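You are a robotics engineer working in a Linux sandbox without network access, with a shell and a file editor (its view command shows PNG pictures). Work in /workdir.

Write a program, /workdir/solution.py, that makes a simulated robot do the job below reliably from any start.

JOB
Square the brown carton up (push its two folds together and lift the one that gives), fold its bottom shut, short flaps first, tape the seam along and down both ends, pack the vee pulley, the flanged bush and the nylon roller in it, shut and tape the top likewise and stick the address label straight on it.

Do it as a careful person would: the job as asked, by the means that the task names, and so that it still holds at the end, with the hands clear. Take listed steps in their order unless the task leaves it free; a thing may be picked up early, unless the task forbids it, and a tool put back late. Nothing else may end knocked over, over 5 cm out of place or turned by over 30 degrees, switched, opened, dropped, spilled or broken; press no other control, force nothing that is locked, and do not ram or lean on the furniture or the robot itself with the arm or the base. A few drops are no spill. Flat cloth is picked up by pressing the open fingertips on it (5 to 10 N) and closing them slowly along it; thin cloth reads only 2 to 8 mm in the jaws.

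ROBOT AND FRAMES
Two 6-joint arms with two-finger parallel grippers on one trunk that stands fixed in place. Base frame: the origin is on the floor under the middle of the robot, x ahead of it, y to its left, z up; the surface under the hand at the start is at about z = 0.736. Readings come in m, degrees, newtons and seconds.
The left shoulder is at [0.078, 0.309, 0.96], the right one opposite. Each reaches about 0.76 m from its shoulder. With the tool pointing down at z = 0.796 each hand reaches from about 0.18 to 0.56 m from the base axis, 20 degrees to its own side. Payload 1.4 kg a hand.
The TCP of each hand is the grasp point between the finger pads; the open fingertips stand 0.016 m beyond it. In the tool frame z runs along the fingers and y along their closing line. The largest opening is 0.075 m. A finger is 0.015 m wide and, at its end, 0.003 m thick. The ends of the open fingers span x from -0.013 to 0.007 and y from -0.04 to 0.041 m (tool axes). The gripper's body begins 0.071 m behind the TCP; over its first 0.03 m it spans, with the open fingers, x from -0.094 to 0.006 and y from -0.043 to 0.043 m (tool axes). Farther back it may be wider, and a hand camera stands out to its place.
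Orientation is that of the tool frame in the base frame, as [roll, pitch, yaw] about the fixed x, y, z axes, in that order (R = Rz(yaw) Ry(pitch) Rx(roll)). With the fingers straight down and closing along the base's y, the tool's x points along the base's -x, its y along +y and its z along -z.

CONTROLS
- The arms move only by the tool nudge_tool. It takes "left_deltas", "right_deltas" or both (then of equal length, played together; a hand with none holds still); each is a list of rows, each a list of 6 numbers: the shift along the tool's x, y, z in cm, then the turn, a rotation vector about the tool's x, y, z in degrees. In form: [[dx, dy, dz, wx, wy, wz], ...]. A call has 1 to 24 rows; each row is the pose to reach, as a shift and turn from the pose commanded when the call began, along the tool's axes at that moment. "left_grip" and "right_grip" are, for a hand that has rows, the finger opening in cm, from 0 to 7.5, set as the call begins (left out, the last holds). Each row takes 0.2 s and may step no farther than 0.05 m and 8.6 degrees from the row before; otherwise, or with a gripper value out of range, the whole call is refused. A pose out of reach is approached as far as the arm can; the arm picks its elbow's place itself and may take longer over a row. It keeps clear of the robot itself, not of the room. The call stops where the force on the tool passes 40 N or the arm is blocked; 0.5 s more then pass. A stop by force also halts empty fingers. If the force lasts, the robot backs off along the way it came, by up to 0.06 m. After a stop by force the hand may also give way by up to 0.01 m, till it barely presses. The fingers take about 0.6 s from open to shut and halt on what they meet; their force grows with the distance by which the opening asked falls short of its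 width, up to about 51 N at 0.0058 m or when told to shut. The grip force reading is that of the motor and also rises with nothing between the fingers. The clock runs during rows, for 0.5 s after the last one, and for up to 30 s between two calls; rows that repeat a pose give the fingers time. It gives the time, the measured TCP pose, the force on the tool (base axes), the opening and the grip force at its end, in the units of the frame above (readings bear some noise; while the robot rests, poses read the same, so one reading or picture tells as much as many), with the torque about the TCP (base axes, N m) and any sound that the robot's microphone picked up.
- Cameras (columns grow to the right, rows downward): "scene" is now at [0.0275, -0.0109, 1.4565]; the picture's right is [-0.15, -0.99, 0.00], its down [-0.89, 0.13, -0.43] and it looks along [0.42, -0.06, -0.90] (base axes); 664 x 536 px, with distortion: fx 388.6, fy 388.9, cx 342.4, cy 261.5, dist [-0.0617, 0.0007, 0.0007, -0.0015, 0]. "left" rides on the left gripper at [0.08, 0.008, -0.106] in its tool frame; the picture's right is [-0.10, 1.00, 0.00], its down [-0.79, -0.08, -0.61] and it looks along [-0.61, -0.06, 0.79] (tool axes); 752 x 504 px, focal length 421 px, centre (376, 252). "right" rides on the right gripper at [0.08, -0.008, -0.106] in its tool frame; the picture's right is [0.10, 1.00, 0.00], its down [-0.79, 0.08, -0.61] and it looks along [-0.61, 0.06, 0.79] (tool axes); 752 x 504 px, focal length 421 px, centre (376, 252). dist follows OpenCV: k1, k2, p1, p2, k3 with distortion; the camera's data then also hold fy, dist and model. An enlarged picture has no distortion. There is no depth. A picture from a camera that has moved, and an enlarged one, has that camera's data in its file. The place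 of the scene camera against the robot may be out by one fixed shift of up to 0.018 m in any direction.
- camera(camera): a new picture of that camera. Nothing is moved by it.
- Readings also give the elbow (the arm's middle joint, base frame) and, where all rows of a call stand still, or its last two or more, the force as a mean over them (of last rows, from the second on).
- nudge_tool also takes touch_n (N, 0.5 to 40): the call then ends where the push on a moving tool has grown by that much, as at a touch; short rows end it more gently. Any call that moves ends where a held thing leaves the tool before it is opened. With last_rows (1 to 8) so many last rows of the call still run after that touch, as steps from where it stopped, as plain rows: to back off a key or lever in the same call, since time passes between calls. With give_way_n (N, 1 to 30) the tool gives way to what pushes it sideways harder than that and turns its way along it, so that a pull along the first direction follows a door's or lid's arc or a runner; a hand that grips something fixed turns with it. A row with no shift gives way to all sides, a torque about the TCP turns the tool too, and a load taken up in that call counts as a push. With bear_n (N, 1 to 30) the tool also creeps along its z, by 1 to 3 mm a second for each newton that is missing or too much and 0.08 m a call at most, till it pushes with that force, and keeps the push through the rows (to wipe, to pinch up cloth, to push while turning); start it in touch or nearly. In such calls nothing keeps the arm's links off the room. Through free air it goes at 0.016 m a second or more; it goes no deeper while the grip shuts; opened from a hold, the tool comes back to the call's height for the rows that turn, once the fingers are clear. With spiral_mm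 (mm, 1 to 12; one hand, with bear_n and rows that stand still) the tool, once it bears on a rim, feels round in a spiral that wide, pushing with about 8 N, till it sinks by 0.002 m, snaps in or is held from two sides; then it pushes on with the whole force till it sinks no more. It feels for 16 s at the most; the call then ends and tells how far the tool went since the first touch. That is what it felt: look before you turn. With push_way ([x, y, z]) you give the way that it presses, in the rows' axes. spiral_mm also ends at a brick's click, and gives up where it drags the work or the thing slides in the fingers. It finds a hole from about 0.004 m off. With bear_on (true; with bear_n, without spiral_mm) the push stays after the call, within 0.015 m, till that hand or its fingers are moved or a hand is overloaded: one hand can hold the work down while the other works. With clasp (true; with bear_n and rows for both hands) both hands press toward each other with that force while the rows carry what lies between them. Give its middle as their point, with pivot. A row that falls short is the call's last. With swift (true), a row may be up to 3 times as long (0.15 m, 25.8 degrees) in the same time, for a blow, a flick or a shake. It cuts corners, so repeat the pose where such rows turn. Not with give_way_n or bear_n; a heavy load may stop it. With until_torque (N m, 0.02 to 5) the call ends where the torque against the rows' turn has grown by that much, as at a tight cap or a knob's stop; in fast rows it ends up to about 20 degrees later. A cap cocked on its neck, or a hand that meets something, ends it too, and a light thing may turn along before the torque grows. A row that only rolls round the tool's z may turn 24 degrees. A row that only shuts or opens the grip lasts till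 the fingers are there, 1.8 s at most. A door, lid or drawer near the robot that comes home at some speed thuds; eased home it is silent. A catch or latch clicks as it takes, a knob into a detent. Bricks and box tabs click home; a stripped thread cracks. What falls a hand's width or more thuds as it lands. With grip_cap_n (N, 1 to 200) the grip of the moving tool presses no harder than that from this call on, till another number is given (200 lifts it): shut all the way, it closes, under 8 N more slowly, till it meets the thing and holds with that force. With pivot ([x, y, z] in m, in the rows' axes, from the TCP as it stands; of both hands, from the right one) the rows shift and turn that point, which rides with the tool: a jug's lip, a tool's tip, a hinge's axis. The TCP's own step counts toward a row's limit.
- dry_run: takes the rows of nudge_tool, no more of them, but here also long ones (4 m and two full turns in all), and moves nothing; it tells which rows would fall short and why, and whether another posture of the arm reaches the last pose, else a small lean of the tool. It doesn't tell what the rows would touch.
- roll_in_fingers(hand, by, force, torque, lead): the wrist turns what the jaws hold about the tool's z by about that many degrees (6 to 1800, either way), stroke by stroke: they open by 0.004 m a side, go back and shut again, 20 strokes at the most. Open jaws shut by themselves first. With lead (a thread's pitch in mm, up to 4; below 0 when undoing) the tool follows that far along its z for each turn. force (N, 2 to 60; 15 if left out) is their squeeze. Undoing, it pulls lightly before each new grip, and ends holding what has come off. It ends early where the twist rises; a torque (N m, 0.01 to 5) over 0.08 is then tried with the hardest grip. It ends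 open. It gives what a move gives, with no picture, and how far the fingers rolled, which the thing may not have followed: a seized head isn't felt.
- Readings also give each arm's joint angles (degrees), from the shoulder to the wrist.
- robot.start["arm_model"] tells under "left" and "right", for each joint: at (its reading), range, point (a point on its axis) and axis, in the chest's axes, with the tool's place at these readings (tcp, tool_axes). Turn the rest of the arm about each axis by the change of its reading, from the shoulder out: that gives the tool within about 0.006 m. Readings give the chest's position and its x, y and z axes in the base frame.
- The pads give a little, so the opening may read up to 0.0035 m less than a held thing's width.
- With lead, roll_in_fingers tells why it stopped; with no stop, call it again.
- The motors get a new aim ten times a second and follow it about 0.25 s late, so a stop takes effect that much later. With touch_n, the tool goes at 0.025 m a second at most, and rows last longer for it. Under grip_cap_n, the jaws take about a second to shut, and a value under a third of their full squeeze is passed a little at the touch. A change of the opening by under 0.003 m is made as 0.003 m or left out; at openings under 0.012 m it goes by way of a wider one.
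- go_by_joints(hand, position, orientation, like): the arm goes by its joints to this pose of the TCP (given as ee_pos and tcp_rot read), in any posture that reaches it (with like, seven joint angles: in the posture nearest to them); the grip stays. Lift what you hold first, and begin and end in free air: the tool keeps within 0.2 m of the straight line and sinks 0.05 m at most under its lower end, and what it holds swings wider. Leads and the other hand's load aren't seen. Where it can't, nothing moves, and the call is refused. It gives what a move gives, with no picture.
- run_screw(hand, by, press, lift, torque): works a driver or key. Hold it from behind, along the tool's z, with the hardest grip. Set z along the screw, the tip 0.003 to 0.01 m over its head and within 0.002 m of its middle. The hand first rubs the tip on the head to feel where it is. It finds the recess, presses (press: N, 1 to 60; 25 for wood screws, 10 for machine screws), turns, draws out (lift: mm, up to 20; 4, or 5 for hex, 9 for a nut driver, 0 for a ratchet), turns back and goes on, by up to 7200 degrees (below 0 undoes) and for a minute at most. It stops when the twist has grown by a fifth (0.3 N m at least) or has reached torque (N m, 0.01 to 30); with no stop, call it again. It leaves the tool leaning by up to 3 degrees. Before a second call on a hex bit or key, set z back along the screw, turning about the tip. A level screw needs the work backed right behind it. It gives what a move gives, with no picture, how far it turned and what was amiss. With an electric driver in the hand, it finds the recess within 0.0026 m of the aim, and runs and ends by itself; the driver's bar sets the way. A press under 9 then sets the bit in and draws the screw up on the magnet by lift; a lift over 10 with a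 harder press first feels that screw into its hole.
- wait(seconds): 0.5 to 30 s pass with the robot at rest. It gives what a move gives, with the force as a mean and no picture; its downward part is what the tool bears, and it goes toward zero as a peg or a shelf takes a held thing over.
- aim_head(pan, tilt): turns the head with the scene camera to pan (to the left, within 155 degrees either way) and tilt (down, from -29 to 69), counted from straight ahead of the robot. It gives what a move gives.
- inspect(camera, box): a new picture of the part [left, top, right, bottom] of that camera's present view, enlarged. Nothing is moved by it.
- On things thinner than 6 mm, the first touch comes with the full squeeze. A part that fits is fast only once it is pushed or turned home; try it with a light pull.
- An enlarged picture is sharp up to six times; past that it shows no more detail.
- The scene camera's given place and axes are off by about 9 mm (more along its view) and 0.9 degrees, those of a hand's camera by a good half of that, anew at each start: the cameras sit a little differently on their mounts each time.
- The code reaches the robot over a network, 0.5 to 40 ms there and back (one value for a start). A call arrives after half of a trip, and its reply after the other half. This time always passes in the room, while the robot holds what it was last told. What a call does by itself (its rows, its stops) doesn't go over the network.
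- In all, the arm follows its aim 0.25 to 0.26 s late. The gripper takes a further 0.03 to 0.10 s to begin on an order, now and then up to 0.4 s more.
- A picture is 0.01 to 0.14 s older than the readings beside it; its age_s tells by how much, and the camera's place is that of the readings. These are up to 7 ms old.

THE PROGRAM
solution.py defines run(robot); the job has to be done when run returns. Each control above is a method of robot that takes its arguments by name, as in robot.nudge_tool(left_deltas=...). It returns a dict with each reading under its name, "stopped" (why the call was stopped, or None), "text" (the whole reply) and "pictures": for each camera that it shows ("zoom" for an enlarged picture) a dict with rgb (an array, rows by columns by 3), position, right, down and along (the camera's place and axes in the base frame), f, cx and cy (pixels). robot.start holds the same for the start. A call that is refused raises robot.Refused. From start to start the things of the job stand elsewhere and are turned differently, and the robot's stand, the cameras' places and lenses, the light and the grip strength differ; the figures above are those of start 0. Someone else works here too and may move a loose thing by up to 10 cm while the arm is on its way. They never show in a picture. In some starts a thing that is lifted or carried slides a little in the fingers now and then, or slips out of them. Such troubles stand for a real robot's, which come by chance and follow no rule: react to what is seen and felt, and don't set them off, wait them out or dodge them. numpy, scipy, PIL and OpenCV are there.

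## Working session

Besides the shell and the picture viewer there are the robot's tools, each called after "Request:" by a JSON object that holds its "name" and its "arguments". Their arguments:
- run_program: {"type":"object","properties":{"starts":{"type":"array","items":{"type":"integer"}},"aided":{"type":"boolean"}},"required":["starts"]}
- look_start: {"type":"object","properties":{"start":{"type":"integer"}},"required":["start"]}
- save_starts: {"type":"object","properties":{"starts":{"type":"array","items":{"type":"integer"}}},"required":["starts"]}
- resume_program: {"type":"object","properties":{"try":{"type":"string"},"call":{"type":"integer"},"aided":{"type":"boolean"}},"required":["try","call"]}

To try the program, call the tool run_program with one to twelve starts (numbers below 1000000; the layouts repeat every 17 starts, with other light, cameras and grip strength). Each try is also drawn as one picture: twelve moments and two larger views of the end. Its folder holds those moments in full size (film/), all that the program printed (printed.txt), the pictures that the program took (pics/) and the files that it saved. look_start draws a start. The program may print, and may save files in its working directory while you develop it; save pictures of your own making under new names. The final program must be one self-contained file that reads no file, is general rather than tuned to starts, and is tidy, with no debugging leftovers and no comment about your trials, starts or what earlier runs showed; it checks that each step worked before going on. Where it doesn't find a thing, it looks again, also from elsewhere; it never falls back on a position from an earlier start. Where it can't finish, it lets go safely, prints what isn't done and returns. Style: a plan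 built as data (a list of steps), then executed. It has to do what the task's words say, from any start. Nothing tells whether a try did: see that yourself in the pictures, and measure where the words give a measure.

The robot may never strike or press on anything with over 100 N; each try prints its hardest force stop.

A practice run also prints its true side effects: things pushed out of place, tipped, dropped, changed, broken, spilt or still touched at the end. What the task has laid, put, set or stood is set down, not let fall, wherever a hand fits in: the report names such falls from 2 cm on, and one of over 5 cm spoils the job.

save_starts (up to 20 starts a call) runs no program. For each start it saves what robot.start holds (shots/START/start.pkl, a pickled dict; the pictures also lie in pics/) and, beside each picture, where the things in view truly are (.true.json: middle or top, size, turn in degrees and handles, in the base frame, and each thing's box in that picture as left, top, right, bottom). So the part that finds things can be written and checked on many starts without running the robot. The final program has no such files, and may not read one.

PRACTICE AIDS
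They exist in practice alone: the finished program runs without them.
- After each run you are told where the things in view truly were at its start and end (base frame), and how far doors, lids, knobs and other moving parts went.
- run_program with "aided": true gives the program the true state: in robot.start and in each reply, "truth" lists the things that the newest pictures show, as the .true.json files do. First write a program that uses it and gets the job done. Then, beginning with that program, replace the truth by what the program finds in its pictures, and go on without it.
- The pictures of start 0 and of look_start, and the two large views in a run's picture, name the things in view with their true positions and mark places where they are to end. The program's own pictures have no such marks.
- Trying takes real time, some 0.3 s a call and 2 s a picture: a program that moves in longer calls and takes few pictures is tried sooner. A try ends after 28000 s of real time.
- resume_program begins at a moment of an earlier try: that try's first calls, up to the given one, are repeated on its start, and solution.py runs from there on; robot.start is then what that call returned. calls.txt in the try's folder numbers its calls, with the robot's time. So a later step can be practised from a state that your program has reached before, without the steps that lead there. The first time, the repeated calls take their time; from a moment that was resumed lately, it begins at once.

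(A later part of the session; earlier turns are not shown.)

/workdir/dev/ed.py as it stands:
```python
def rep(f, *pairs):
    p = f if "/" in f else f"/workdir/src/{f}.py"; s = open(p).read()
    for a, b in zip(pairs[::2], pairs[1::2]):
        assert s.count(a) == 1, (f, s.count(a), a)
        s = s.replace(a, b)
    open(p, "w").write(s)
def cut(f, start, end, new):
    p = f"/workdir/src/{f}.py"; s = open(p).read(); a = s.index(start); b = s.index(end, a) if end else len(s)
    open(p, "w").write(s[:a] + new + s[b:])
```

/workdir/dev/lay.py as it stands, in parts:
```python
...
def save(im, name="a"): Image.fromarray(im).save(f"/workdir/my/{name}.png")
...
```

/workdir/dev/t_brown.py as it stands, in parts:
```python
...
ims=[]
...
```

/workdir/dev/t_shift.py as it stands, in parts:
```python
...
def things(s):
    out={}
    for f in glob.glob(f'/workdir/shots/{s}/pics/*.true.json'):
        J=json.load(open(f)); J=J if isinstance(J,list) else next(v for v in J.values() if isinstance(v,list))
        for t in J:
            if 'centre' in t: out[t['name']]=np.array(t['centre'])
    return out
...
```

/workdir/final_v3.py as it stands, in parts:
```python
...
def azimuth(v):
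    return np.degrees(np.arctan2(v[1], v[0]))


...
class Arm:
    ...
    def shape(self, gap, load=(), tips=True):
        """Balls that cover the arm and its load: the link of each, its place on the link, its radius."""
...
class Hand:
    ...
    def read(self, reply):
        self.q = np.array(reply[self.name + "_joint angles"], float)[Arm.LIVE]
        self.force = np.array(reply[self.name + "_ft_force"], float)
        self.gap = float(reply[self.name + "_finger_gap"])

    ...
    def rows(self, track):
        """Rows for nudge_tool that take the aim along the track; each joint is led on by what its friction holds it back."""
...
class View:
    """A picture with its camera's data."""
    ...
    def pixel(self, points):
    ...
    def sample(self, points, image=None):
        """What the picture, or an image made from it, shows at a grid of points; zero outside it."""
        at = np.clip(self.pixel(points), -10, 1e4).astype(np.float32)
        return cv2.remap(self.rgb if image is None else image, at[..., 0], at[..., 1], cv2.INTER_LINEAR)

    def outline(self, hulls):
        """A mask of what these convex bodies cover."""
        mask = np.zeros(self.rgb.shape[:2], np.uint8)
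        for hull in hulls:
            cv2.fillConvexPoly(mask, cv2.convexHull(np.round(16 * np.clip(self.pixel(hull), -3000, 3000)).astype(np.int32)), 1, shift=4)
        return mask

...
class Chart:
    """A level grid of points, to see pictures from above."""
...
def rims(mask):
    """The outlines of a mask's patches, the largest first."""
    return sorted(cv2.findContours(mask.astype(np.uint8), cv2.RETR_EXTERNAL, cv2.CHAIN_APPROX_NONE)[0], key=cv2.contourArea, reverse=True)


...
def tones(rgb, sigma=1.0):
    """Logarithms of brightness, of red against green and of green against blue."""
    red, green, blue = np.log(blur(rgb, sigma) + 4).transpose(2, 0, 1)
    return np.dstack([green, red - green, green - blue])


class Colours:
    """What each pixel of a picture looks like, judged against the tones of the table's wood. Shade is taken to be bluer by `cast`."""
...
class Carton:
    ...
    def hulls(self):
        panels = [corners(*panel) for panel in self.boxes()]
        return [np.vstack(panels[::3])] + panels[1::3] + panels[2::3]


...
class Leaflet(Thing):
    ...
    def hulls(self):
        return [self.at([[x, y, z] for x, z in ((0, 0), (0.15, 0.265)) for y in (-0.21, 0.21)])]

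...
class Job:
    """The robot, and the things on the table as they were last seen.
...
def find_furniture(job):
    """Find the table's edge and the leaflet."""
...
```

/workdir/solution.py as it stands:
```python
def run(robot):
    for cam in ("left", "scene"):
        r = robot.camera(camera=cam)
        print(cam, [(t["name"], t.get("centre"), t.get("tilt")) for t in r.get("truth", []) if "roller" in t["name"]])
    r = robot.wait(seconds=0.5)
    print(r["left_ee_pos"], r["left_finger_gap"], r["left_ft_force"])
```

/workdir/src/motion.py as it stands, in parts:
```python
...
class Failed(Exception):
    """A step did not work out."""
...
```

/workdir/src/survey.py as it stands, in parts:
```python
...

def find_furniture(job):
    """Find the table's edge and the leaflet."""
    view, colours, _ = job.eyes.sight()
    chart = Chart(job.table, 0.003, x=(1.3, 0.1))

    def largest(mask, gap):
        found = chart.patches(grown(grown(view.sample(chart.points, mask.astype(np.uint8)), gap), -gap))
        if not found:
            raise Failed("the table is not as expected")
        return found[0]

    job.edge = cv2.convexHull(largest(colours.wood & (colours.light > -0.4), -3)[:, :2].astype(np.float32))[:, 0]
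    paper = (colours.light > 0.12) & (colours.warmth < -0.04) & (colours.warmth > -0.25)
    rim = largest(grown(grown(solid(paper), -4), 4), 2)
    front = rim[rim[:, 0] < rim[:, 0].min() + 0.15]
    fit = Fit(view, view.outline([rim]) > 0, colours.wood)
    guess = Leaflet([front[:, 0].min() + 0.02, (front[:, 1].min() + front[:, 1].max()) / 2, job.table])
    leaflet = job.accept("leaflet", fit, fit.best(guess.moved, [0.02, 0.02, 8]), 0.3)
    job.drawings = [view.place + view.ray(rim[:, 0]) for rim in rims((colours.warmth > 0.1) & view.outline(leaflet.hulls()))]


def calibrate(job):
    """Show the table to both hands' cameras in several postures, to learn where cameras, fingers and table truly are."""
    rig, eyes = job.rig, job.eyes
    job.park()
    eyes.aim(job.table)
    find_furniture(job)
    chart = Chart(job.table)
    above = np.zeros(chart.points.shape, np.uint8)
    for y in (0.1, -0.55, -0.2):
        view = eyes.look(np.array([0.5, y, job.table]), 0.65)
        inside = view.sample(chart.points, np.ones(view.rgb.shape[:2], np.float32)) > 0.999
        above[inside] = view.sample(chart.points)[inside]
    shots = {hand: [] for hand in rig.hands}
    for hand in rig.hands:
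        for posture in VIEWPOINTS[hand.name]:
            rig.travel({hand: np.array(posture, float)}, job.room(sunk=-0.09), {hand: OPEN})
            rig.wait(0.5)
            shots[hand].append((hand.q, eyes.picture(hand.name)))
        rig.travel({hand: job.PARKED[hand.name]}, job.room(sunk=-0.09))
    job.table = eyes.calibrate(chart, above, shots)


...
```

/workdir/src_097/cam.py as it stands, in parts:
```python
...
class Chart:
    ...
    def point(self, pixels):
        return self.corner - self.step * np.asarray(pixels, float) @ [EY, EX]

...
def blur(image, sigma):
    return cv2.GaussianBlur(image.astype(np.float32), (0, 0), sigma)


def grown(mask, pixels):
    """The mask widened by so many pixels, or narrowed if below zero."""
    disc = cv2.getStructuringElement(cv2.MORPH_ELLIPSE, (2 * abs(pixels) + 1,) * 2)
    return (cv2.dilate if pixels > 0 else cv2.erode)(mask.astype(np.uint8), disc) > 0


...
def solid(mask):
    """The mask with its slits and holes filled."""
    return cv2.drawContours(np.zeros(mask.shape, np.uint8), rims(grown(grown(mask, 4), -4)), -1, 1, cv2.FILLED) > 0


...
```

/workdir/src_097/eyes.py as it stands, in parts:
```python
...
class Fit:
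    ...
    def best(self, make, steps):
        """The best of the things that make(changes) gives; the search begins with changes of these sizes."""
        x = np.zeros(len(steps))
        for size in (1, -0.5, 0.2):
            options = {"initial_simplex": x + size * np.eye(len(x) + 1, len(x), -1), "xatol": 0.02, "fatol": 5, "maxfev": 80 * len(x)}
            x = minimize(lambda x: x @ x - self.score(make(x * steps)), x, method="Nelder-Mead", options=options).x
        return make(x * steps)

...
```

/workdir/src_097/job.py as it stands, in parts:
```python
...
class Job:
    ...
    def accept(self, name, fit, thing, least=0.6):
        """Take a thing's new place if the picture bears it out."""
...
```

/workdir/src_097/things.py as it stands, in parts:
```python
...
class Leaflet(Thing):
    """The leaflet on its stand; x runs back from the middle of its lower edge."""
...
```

Request:
{"name": "resume_program", "arguments": {"try": "112_start2004", "call": 469, "aided": true}}

```text
start 2004: the program ran to its end; ended at 909 s after 3 calls; force stops 0; side effects: pk roller is still touched; picture: runs/114_start2004/film.png
truly, at the start (base frame, m): brown carton middle [0.494, -0.17, 0.732], turned -57.0 degrees; vee pulley middle [0.344, -0.015, 0.744], turned 47.0 degrees; brown carton inside top [0.459, -0.193, 0.808], turned -57.0 degrees; flanged bush middle [0.392, 0.083, 0.745], turned 37.0 degrees; nylon roller middle [0.347, 0.16, 0.746], turned 145.0 degrees; address label middle [0.556, 0.063, 0.805], turned -102.0 degrees; brown carton left bottom flap middle [0.409, -0.189, 0.738], turned to 0.0 degrees (shut 90.0, open 0.0); brown carton front bottom flap middle [0.422, -0.217, 0.732], turned to 0.0 degrees (shut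 90.0, open 0.0); brown carton left wall middle [0.478, -0.145, 0.738], turned to 2.0 degrees (shut 90.0, open 0.0); brown carton back bottom flap middle [0.504, -0.343, 0.741], turned to 0.0 degrees (shut 90.0, open 0.0); brown carton left top flap middle [0.547, -0.1, 0.738], turned to 0.0 degrees (shut 90.0, open 0.0); label feeder middle [0.588, 0.056, 0.767], turned -102.0 degrees; brown carton back wall middle [0.576, -0.296, 0.741], turned to 178.0 degrees (shut 90.0, open 0.0); brown carton front top flap middle [0.567, -0.123, 0.732], turned to 0.0 degrees (shut 90.0, open 0.0); brown carton back top flap middle [0.648, -0.249, 0.741], turned to 0.0 degrees (shut 90.0, open 0.0); die spring middle [0.485, 0.448, 0.755], turned -87.0 degrees
truly, at the end (base frame, m): brown carton middle [0.362, -0.162, 0.78], turned 134.0 degrees; vee pulley middle [0.461, -0.161, 0.751], turned 47.0 degrees; brown carton inside top [0.417, -0.108, 0.738], turned 134.0 degrees; flanged bush middle [0.417, -0.11, 0.749], turned 26.0 degrees; nylon roller middle [0.323, 0.11, 0.746], turned 145.0 degrees; address label middle [0.556, 0.063, 0.805], turned -102.0 degrees; brown carton right top flap middle [0.316, -0.006, 0.843], turned to -60.5 degrees (shut 90.0, open 0.0); brown carton right wall middle [0.34, -0.029, 0.78], turned to 87.5 degrees (shut 90.0, open 0.0); brown carton right bottom flap middle [0.368, -0.055, 0.736], turned to 90.7 degrees (shut 90.0, open 0.0); brown carton back wall middle [0.468, -0.05, 0.78], turned to 92.5 degrees (shut 90.0, open 0.0); brown carton back top flap middle [0.468, -0.05, 0.866], turned to 0.1 degrees (shut 90.0, open 0.0); brown carton back bottom flap middle [0.44, -0.077, 0.732], turned to 90.3 degrees (shut 90.0, open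 0.0); label feeder middle [0.588, 0.056, 0.767], turned -102.0 degrees; brown carton front bottom flap middle [0.389, -0.135, 0.732], turned to 90.3 degrees (shut 90.0, open 0.0); top nut middle [0.378, 0.483, 0.737], turned 93.0 degrees; brown carton front top flap middle [0.362, -0.161, 0.866], turned to 0.4 degrees (shut 90.0, open 0.0)
truly, parts that move: brown carton left bottom flap turns from 90 (shut) to 0 (open) degrees: 0 at the start, 0 to 0 on the way, 0 at the end; brown carton front bottom flap turns from 90 (shut) to 0 (open) degrees: 0 at the start, 0 to 90.3 on the way, 90.3 at the end; brown carton left wall turns from 90 (shut) to 0 (open) degrees: 2 at the start, 2 to 2 on the way, 2 at the end; brown carton back bottom flap turns from 90 (shut) to 0 (open) degrees: 0 at the start, 0 to 90.3 on the way, 90.3 at the end; brown carton left top flap turns from 90 (shut) to 0 (open) degrees: 0 at the start, 0 to 0 on the way, 0 at the end; brown carton back wall turns from 90 (shut) to 0 (open) degrees: 178 at the start, 92.5 to 178 on the way, 92.5 at the end; brown carton front top flap turns from 90 (shut) to 0 (open) degrees: 0 at the start, 0 to 0.4 on the way, 0.4 at the end; brown carton back top flap turns from 90 (shut) to 0 (open) degrees: 0 at the start, 0 to 0.1 on the way, 0.1 at the end
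left [('nylon roller', [0.323, 0.11, 0.746], 0)]
scene [('nylon roller', [0.323, 0.11, 0.746], 0)]
[0.3373, 0.1547, 0.7788] 0.0743 [-2.4, 3.3, 16.9]
```

```bash
cd /workdir && cp final_v3.py solution.py && cat dev/descents.py | head -30; cat dev/t_brown.py | head -40; cat > dev/heads.py <<'E'
"""All whole head pictures (arms parked, first look) of all runs, one per start number."""
exec(open('/workdir/dev/lay.py').read())
def load(f):
    d=json.load(open(f[:-3]+'json')); d['rgb']=np.array(Image.open(f).convert('RGB')); return d
def heads():
    out={}
    for d in sorted(glob.glob('/workdir/runs/*_start*')):
        s=int(d.split('start')[-1]); n=int(os.path.basename(d)[:3])
        if n<60: continue
        fs=sorted(glob.glob(d+'/pics/0[01]?_scene.png'))
        for f in fs[1:]:
            a=json.load(open(f[:-3]+'json'))['along']
            if abs(a[0]-0.555)<0.03 and abs(a[1]+0.15)<0.03: out[s]=f
    return out
class Still:
    def __init__(self,pic,table=0.74):
        self.view=View(pic); self.wood={None:np.median(tones(self.view.sample(Chart(table, 0.003, (0.7, 0.35), (0.28, -0.75)).points)), axis=(0, 1))}
    def sight(self,*a,**k): return self.view,Colours(self.view.rgb,self.wood[None]),np.zeros(self.view.rgb.shape[:2],bool)
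def still(f):
    job=Job.__new__(Job); job.table,job.things,job.drawings=0.74,{},[]; job.eyes=Still(load(f)); return job
NOTES=[]
def fit_note(job,name,fit,thing,a,s): NOTES.append((name,fit,thing,a,s))
E
cat > dev/t_leaf.py <<'E'
exec(open('/workdir/dev/heads.py').read())
H=heads(); rows=[]; ims={}
for s,f in H.items():
    job=still(f); NOTES.clear()
    try: find_furniture(job); ok=1
    except Failed as e: ok=0
    _,fit,t,a,sh=NOTES[-1]
    rows.append((s%17,s,ok,a,sh,*t.foot[:2],azimuth(t.axes[:,0])))
    im=job.eyes.view.rgb.copy(); im[fit.like>0]=im[fit.like>0]//2+[127,0,0]; im[fit.unlike>0]=im[fit.unlike>0]//2+[0,100,0]
    cv2.drawContours(im,rims(job.eyes.view.outline(t.hulls())),-1,(0,0,255),1); cv2.putText(im,str(s),(5,20),0,0.7,(255,255,0),2)
    cv2.polylines(im,[job.eyes.view.pixel(np.c_[job.edge,np.full(len(job.edge),0.74)]).astype(np.int32)],True,(255,255,0),1); ims[s]=im
R=np.array(sorted(rows)); print(len(R),'starts')
for l in range(17):
    r=R[R[:,0]==l]; m=np.median(r[:,5:],axis=0)
    print(l,m.round(3),' '.join(f"{int(x[1])}:{x[3]:.2f}/{x[4]:.2f}"+('' if x[2] else '!')+(f"({(1000*(x[5:7]-m[:2])).round()},{x[7]-m[2]:.0f})" if np.abs(x[5:7]-m[:2]).max()>0.03 or abs(x[7]-m[2])>4 else '') for x in r))
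show=[int(a) for a in sys.argv[1:]] or [int(x[1]) for x in R[np.argsort(R[:,3])][:4]]
while len(show)%2: show.append(show[0])
save(np.vstack([np.hstack([ims[a],ims[b]]) for a,b in zip(show[::2],show[1::2])]))
E
python dev/t_leaf.py
```

```text
exec(open('/workdir/dev/lay.py').read())
def table(r, lo=0, hi=9999):
    global SPY
    L=logof(r); S=pickle.load(open(rundir(r)+"/states.pkl","rb")); job=state(r,max(S)); R=job.rig.right
    class F: Refused=Exception; start={}
    Spy(F())
    for n,name,kw,x in L:
        SPY._take(x)
        if name!='nudge_tool' or abs(x['right_finger_gap']-0.0218)>0.001 or not lo<=n<=hi: continue
        g=SPY.fresh.get('red tape gun'); t=true_carton(Carton(np.zeros(3),turn(UP,-38)))
        if not g or not t or g['tilt']<60: continue
        R.read(x); p,M=R.arm.fk(R.q); pitch=np.degrees(np.arcsin(M[:,0]@t.u))
        if pitch<15: continue
        gx=heading(g['yaw'])*sin(pitch)-cos(pitch)*UP
        a=g['yaw']+np.degrees(np.arcsin(cos(g['tilt'])/sin(g['tilt'])*cos(pitch)/sin(pitch)))
        gz=heading(a-90)*sin(g['tilt'])+cos(g['tilt'])*UP; G=np.column_stack([gx,cross(gz,gx),gz])
        ro=t.axes.T@(g['centre']+G@(Gun.ROLLER-0.029*UP)-t.rim)
        if ro[2]>0.03 or ro[0]>0: continue
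        print(r,n,len(kw['right_deltas']) if 'right_deltas' in kw else 0,'pitch %.0f'%pitch,'roller',mm(ro),'yaw-u %.1f'%(a-azimuth(t.u)),'skew %.1f'%(t.skew-90),'yaw-wall %.1f'%(a-azimuth(t.u)-t.skew+90),'tilt',g['tilt'],'Fu %.0f'%(t.u@R.force),x.get('heard',''))
for r in sys.argv[1:]:
    try: table(r)
    except Exception as e: print(r,'err',e)
exec(open('/workdir/dev/lay.py').read())
import re
ims=[]
for d in sorted(glob.glob('/workdir/runs/08[2345]_start*')):
    r=d.split('/')[-1].replace('start','')
    L=open(d+'/say.txt').read().split('\n'); S=pickle.load(open(d+'/states.pkl','rb'))
    if 6 not in S: continue
    k=8 if 8 in S else 6
    n=min(int(l.split()[0]) for l in L if 'see carton' in l and int(l.split()[0])>S[k][0])
    job=replay(state(r,k),r,n); LOUD=False; C=job.carton
    view,col,_=job.eyes.sight(C.rim,0.4)
    wall=grown(view.outline([corners(*C.boxes()[i]) for i in (0,1,2)]),-8); whole=view.outline(C.hulls())
    ring=grown(whole,30)&~grown(whole,8)&(view.outline([np.c_[job.edge,np.full(len(job.edge),job.table)]])>0)&~grown(view.outline(job.things['leaflet'].hulls()+[corners(*job.things['label'].feeder())]),8)
    ring&=col.light<np.percentile(col.light[ring],30)
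    f=lambda m,ps:' '.join(f"{nm} {np.round(100*np.percentile(a[m],ps)).astype(int)}" for nm,a in (('L',col.light),('r',col.redness),('y',col.warmth-col.redness)))
    print(r,'wood',np.exp(job.eyes.wood[None][0]).round(),'wall',f(wall,[5,50]),'| shade',f(ring,[50,95]))
77 starts
0 [ 0.554 -0.17  -1.457] 0:1.00/0.95 17:0.35/1.00 34:1.00/0.94 102:0.31/1.00 1003:1.00/0.99 2006:1.00/0.96
1 [ 0.717 -0.227 -2.842] 1:1.00/0.94 18:1.00/0.97 35:1.00/0.93 103:1.00/0.93 1004:1.00/0.95 2007:0.51/0.99
2 [ 0.619 -0.36  -4.083] 2:0.96/0.99 19:0.90/0.98 36:0.99/0.98 104:0.45/0.98([-4. -8.],-11) 1005:0.91/0.99 2008:0.19/1.00!([21. 49.],-11)
3 [ 0.691 -0.255  4.2  ] 3:0.98/0.99 20:0.44/0.99([ 4. 32.],-4) 37:0.94/0.99 105:1.00/0.56([-71.   0.],0) 2009:1.00/0.93
4 [ 0.701 -0.299  9.865] 4:0.90/0.93 21:0.95/0.66 38:0.81/0.66([-26.  14.],-6) 2010:0.92/0.95
5 [ 0.733 -0.212  7.528] 5:1.00/0.59 22:1.00/0.92 39:0.94/0.93 2011:1.00/0.95([-31.  -3.],1)
6 [ 0.742 -0.143 12.78 ] 6:1.00/0.91 23:1.00/0.66 40:0.97/0.89
7 [ 0.728 -0.266 -2.42 ] 7:1.00/0.92([  0. -33.],0) 24:0.44/0.89 41:1.00/0.95
8 [ 0.623 -0.3   -0.94 ] 8:1.00/0.98 25:0.99/0.96 42:0.99/0.94
9 [ 0.779 -0.185  4.075] 9:1.00/0.84 26:1.00/0.82([  9. -35.],-3) 43:1.00/0.83
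10 [ 0.753 -0.24  -2.303] 10:1.00/0.88 27:0.96/0.83([31. -6.],0) 44:1.00/0.91 112:0.24/0.67!([ 28. 432.],-13) 129:0.46/0.67([ -6. 460.],-20)
11 [ 0.795 -0.289 -1.543] 11:1.00/0.77 28:0.48/0.80 45:0.93/0.83([-17. -63.],-2) 2000:1.00/0.79
12 [ 0.786 -0.242  1.929] 12:0.91/0.80 29:0.89/0.76([37. 15.],0) 46:0.43/0.91([-56. -15.],-5) 114:1.00/0.91([-51. -28.],1) 2001:0.46/0.82([ 0. 33.],-0)
13 [ 0.671 -0.195  5.007] 13:1.00/0.96 30:1.00/0.91([48. -2.],-0) 47:1.00/0.97([ -5. -43.],0) 2002:0.23/0.99!([-0. 43.],-7)
14 [ 0.667 -0.185 13.878] 14:0.98/0.98 31:0.78/0.97([27.  0.],-6) 48:0.98/0.76 1000:0.97/0.98 2003:0.80/0.97([-35. -10.],6)
15 [ 0.733 -0.302 -1.359] 15:1.00/0.88 32:0.68/0.63([-48.  30.],12) 49:0.97/0.73([110. -17.],1) 100:1.00/0.93 1001:1.00/0.92 2004:1.00/0.91
16 [ 0.714 -0.277 -7.995] 16:0.49/0.96 33:1.00/0.95 101:1.00/0.91 1002:0.97/0.94 2005:1.00/0.92
```

View /workdir/my/a.png

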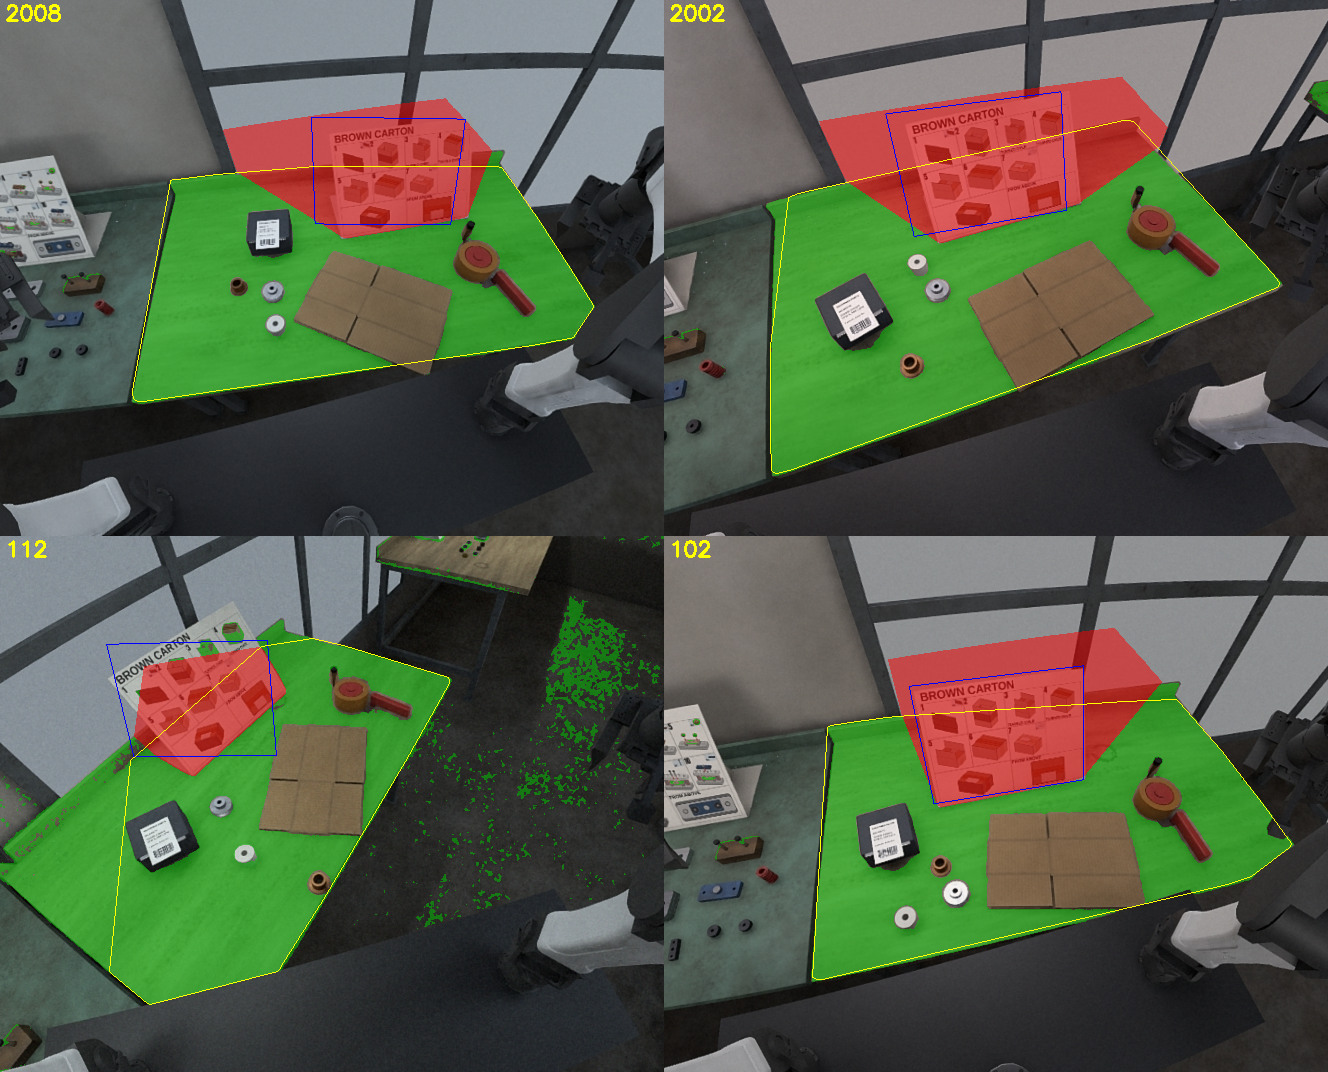

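```bash
cd /workdir && cat > dev/t_leaf2.py <<'E'
exec(open('/workdir/dev/heads.py').read())
H=heads(); out=[]
for s in [int(a) for a in sys.argv[1:]]:
    job=still(H[s]); view,c,_=job.eyes.sight()
    L=np.clip(128+250*c.light,0,255); W=np.clip(128+600*c.warmth,0,255)
    m=np.dstack([255*((c.light>0.1)&(c.warmth<-0.04)),255*c.wood,255*c.brown])
    x=int(view.pixel([0.8,-0.25,0.85])[0]); y=int(view.pixel([0.8,-0.25,0.85])[1])
    cut=lambda a:(a if a.ndim==3 else np.dstack([a]*3))[max(0,y-110):max(0,y-110)+240,x-160:x+160].astype(np.uint8)
    out.append(np.hstack([cut(view.rgb),cut(L),cut(W),cut(m)]))
save(np.vstack(out))
E
python dev/t_leaf2.py 105 38 5 32 2008
```

```text
(no output)
```

View /workdir/my/a.png

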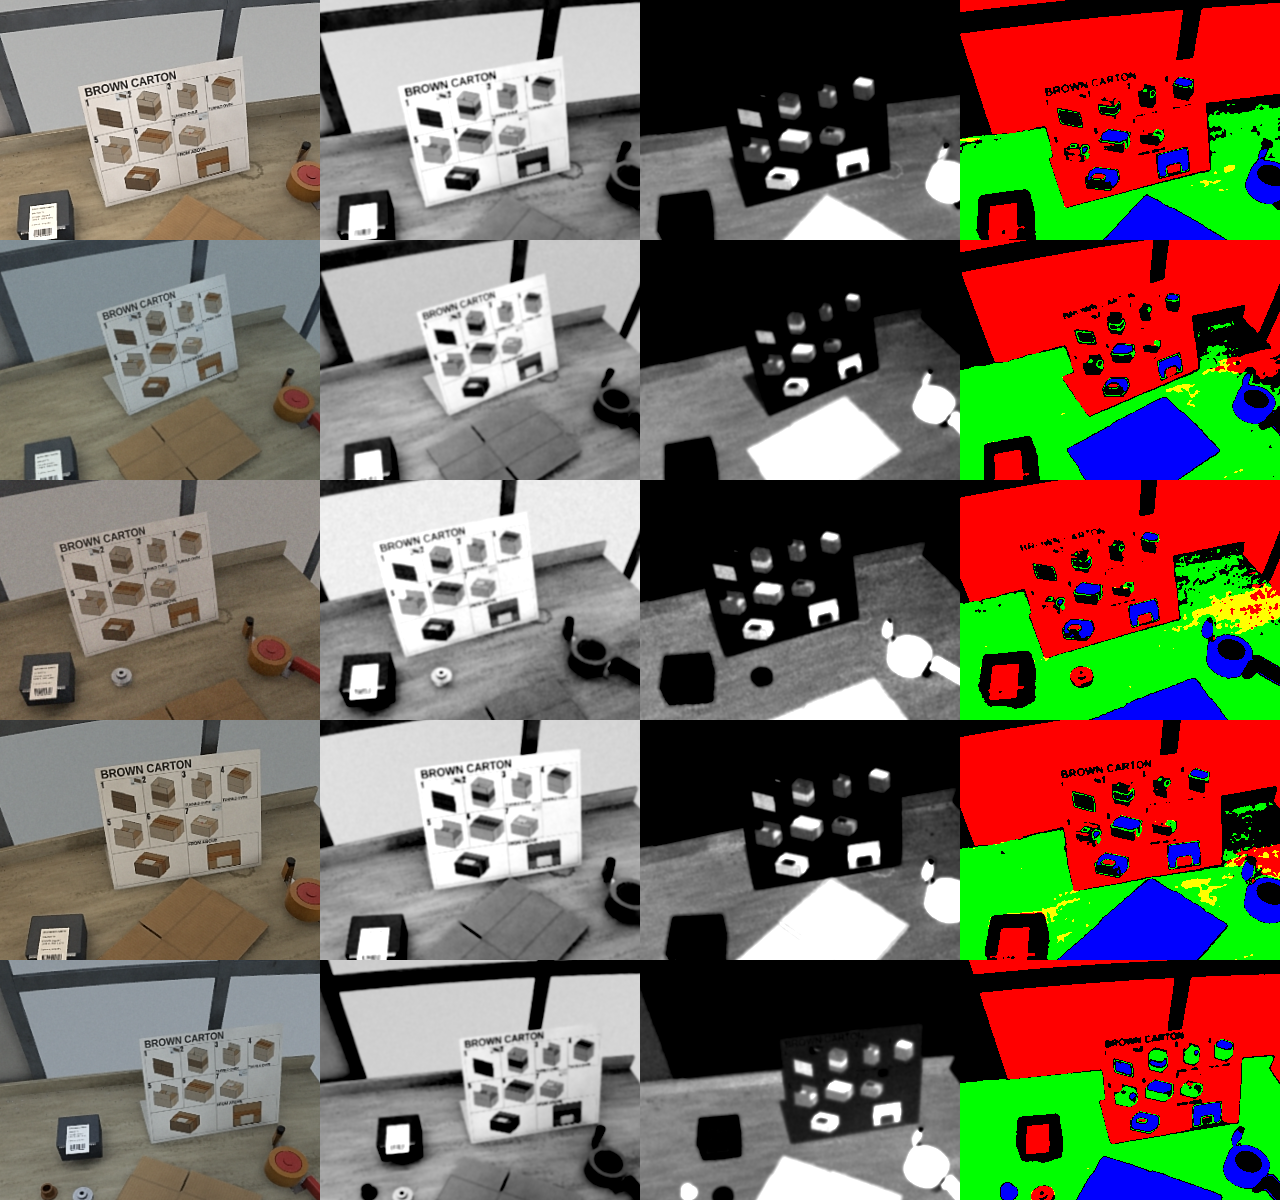

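```bash
cd /workdir && python - <<'E'
exec(open('dev/ed.py').read())
cut('survey','def find_furniture','def calibrate','''def find_furniture(job):
    """Find the table's edge round the large patches of wood, and the leaflet as the largest white patch within it."""
    view, colours, arms = job.eyes.sight()
    chart = Chart(job.table, 0.003, x=(1.3, 0.1))

    def large(mask, share):
        found = rims(grown(grown(view.sample(chart.points, mask.astype(np.uint8)), -3), 3))
        if not found:
            raise Failed("the table is not as expected")
        return chart.point(np.vstack([rim[:, 0] for rim in found if cv2.contourArea(rim) >= share * cv2.contourArea(found[0])]))

    wood, white = large(colours.wood & (colours.light > -0.4), 0.15), solid(colours.white)
    job.edge = cv2.convexHull(wood[:, :2].astype(np.float32))[:, 0]
    fit = Fit(view, white & (view.outline([wood]) > 0), ~white & ~arms)
    paper = large(fit.like, 1)
    front = paper[paper[:, 0] < paper[:, 0].min() + 0.15]
    guess = Leaflet([front[:, 0].min() + 0.02, (front[:, 1].min() + front[:, 1].max()) / 2, job.table])
    leaflet = job.accept("leaflet", fit, fit.best(guess.moved, [0.02, 0.02, 8]), 0.3)
    job.drawings = [view.place + view.ray(rim[:, 0]) for rim in rims((colours.warmth > 0.1) & view.outline(leaflet.hulls()))]


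''')
E
python dev/t_leaf.py
```

```text
Traceback (most recent call last):
  File "/workdir/dev/t_leaf.py", line 7, in <module>
    _,fit,t,a,sh=NOTES[-1]
                 ~~~~~^^^^
IndexError: list index out of range
```

View /workdir/my/a.png

```text
The path /workdir/my/a.png does not exist. Please provide a valid path.
```

```bash
cd /workdir && python - <<'E'
exec(open('/workdir/dev/heads.py').read())
H=heads()
for s,f in H.items():
    job=still(f); NOTES.clear()
    try: find_furniture(job)
    except Failed as e:
        print(s,e); view,c,_=job.eyes.sight(); bad=np.hstack([view.rgb,np.dstack([255*solid(c.white),255*c.wood,255*c.white]).astype(np.uint8)])
        cv2.polylines(bad,[view.pixel(np.c_[job.edge,np.full(len(job.edge),0.74)]).astype(np.int32)],True,(255,255,0),1); save(bad)
E
```

```text
129 the table is not as expected
```

View /workdir/my/a.png

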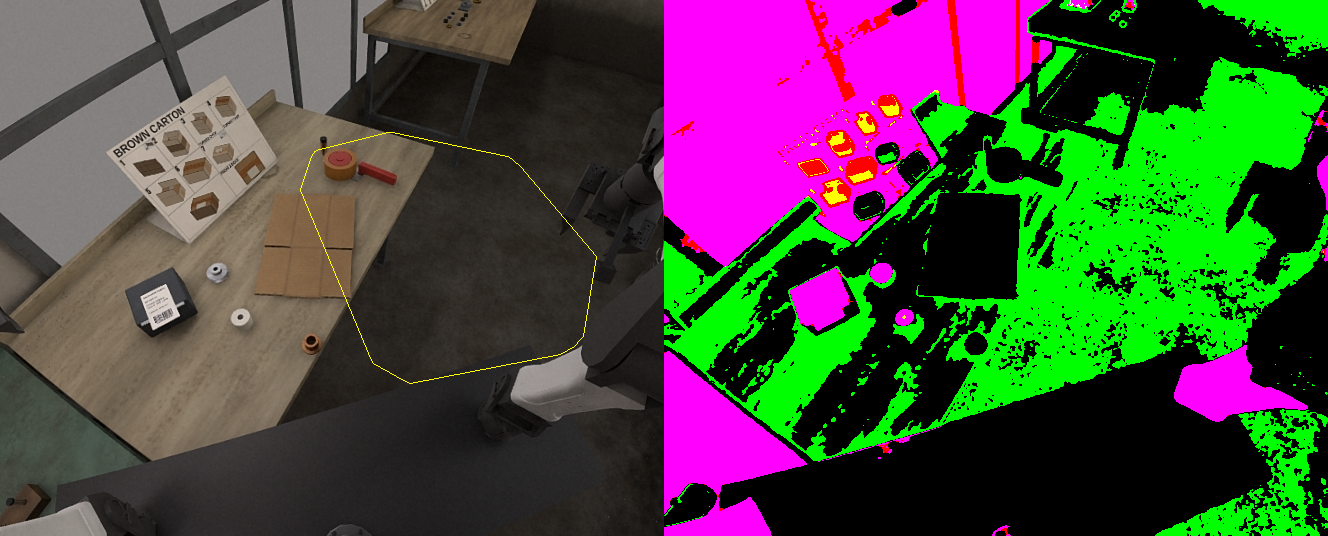

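```bash
cd /workdir && sed -i 's/        if n<60: continue/        if n<60 or s in (112,129): continue/' dev/heads.py && python dev/t_leaf.py
```

```text
75 starts
0 [ 0.553 -0.177 -1.022] 0:0.96/0.68 17:0.90/0.73 34:0.92/0.68 102:0.88/0.64 1003:1.00/0.70 2006:0.98/0.74
1 [ 0.721 -0.229 -2.296] 1:1.00/0.58 18:0.98/0.50 35:0.99/0.58 103:0.91/0.54 1004:0.99/0.57 2007:0.98/0.56
2 [ 0.621 -0.373 -1.903] 2:0.90/0.60 19:0.79/0.52 36:0.86/0.51 104:0.82/0.59 1005:0.94/0.64 2008:0.85/0.50
3 [ 0.689 -0.259  5.217] 3:0.97/0.59 20:0.98/0.53 37:0.96/0.61 105:0.94/0.51([-67.   4.],-1) 2009:0.96/0.57
4 [ 0.712 -0.317 14.432] 4:0.89/0.59 21:0.90/0.52 38:0.89/0.46 2010:0.89/0.53
5 [ 0.738 -0.216  7.169] 5:1.00/0.48 22:1.00/0.57 39:1.00/0.57 2011:0.97/0.55([-34.  -0.],1)
6 [ 0.747 -0.147 14.019] 6:0.96/0.49 23:0.96/0.43 40:0.96/0.56
7 [ 0.735 -0.268 -1.528] 7:1.00/0.49([  0. -33.],0) 24:0.94/0.51 41:1.00/0.55
8 [ 0.631 -0.312  1.238] 8:0.84/0.55 25:0.80/0.53 42:0.86/0.54
9 [ 0.787 -0.187  3.746] 9:0.99/0.54 26:1.00/0.55([  7. -35.],-2) 43:0.94/0.52
10 [ 0.759 -0.247 -1.436] 10:1.00/0.51 27:0.99/0.46 44:0.97/0.44
11 [ 0.8   -0.295 -0.354] 11:1.00/0.48 28:1.00/0.47 45:0.97/0.52([-13. -65.],-1) 2000:0.99/0.46
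12 [ 0.794 -0.246  2.705] 12:1.00/0.53 29:0.95/0.54([34. 16.],0) 46:0.99/0.54([-55. -51.],0) 114:0.99/0.53([-54. -27.],2) 2001:0.99/0.53
13 [ 0.672 -0.205  5.647] 13:0.99/0.60 30:1.00/0.57([51.  2.],-1) 47:0.99/0.61([ -3. -35.],0) 2002:0.98/0.60
14 [ 0.672 -0.186 14.553] 14:0.96/0.66 31:0.80/0.68 48:0.96/0.60 1000:0.96/0.66 2003:0.91/0.63
15 [ 0.736 -0.31  -0.951] 15:1.00/0.45 32:0.99/0.25 49:0.99/0.50([112. -11.],1) 100:0.88/0.39 1001:0.85/0.39 2004:1.00/0.52
16 [ 0.717 -0.28  -7.901] 16:0.99/0.53 33:0.99/0.53 101:1.00/0.54 1002:0.97/0.56 2005:0.97/0.51
```

View /workdir/my/a.png

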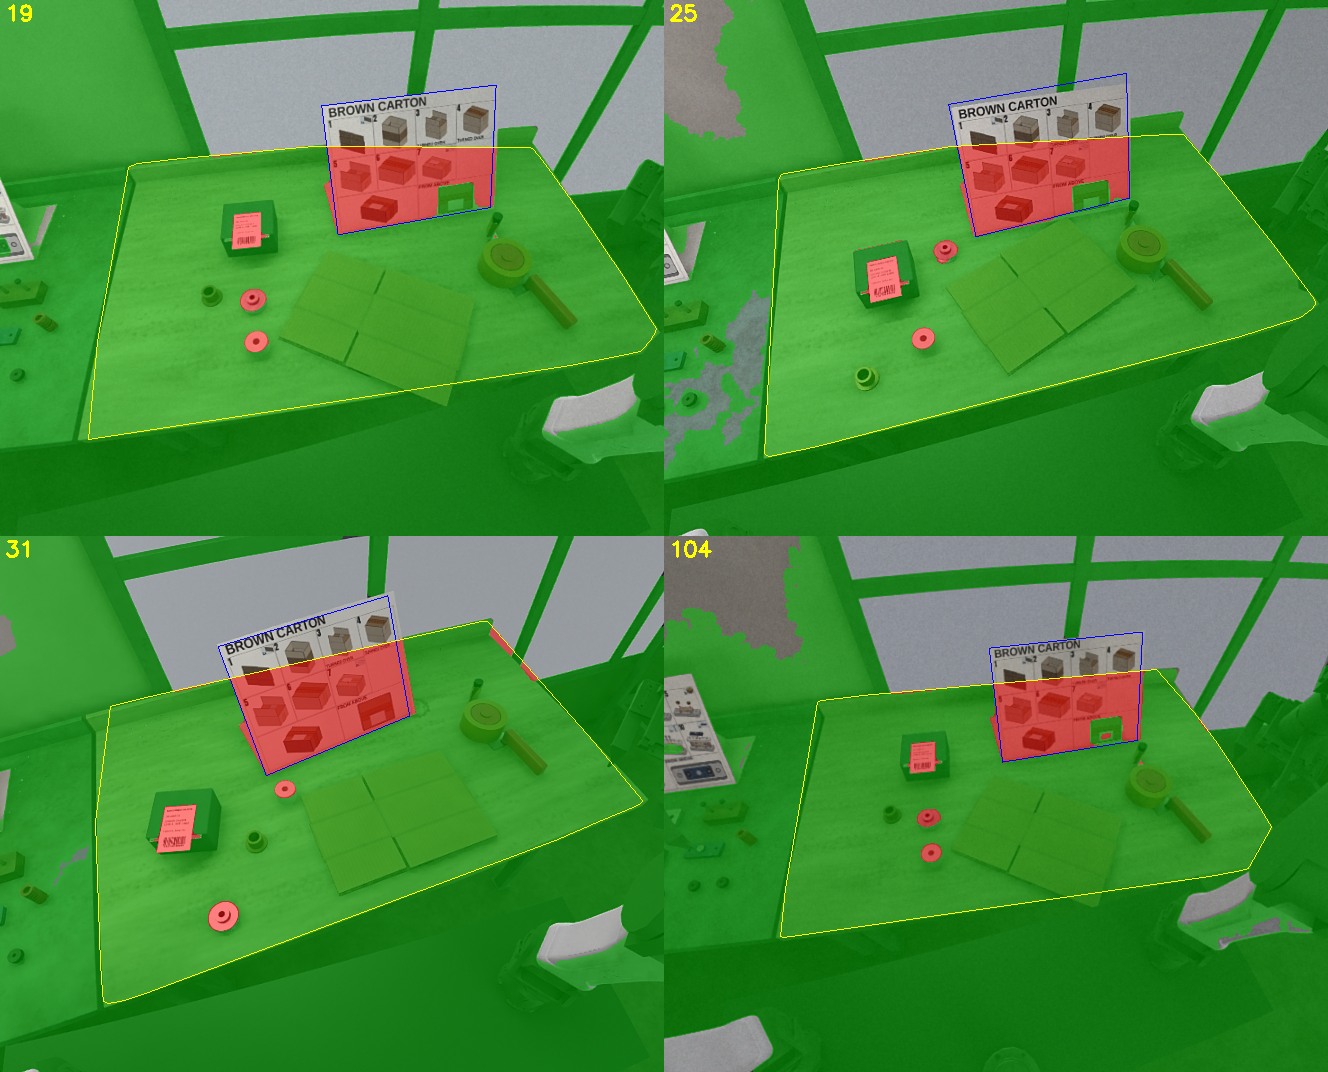

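```bash
cd /workdir && python dev/t_leaf.py 32 100 1001 23 >/dev/null
```

```text
(no output)
```

View /workdir/my/a.png

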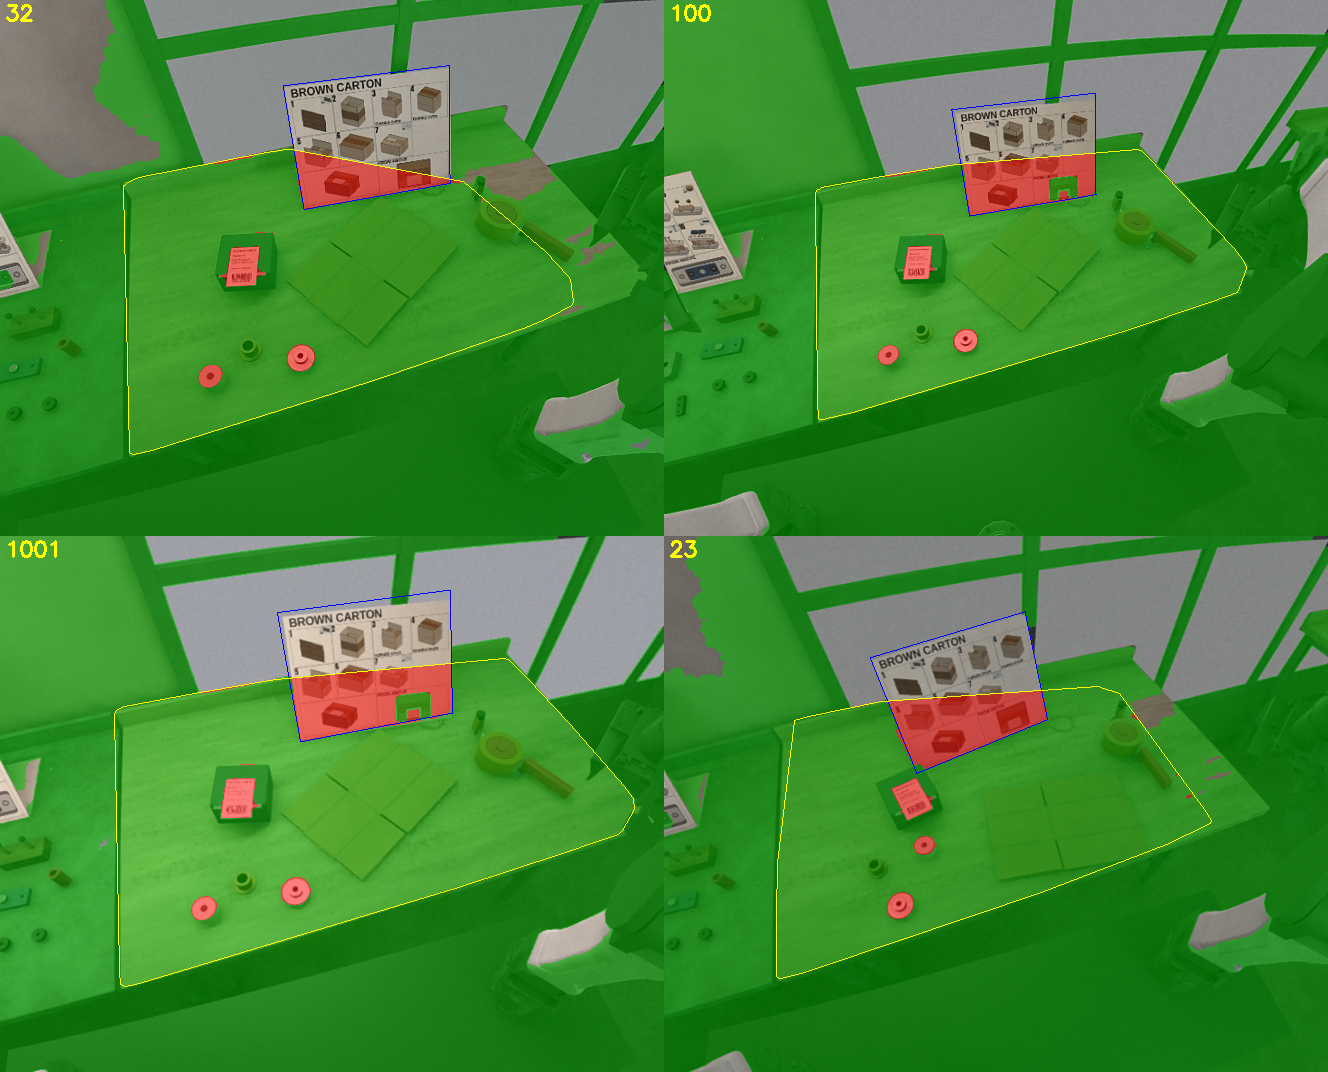

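```bash
cd /workdir && cat > dev/t_leaf3.py <<'E'
exec(open('/workdir/dev/heads.py').read())
H=heads(); out=[]; st=[]
def slope(a,s=1.5): return np.hypot(*np.gradient(blur(a,s)))
for s,f in H.items():
    job=still(f); view,c,_=job.eyes.sight(); find_furniture(job)
    hull=view.outline([np.c_[job.edge,np.full(len(job.edge),0.74)]])>0
    inner=grown(grown(c.wood,1),-7)&hull
    gw,gl=slope(c.warmth),slope(c.light)
    lf=view.outline(job.things['leaflet'].hulls())>0; rim=lf&~grown(lf,-1)&grown(hull,-6)
    e=np.hypot(gw*3,gl); emax=cv2.dilate(e,np.ones((9,9),np.uint8))
    st.append((s,*np.percentile(gw[inner],[50,95]),*np.percentile(gl[inner],[50,95]),*np.percentile(e[inner],[50,90]),*np.percentile(emax[rim],[20,50])))
    if str(s) in sys.argv: out.append(np.dstack([np.clip(e*2000,0,255)]*3).astype(np.uint8))
st=np.array(st); np.set_printoptions(precision=3,suppress=True,linewidth=150)
print('gw50 gw95 gl50 gl95 e50 e90 rim20 rim50'); print(st[:,1:].min(0)); print(np.median(st[:,1:],0)); print(st[:,1:].max(0)); print(st[st[:,6].argsort()[-4:],0], st[st[:,8].argsort()[:4],0])
save(np.vstack([np.hstack(out[:2]),np.hstack(out[2:4])]))
E
python dev/t_leaf3.py 32 23 5 2008
```

```text
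gw50 gw95 gl50 gl95 e50 e90 rim20 rim50
[0.002 0.005 0.006 0.021 0.009 0.02  0.102 0.128]
[0.002 0.006 0.007 0.024 0.01  0.023 0.136 0.156]
[0.003 0.007 0.008 0.028 0.014 0.026 0.173 0.197]
[ 27.   9.  43. 114.] [  19.    0.   34. 2008.]
```

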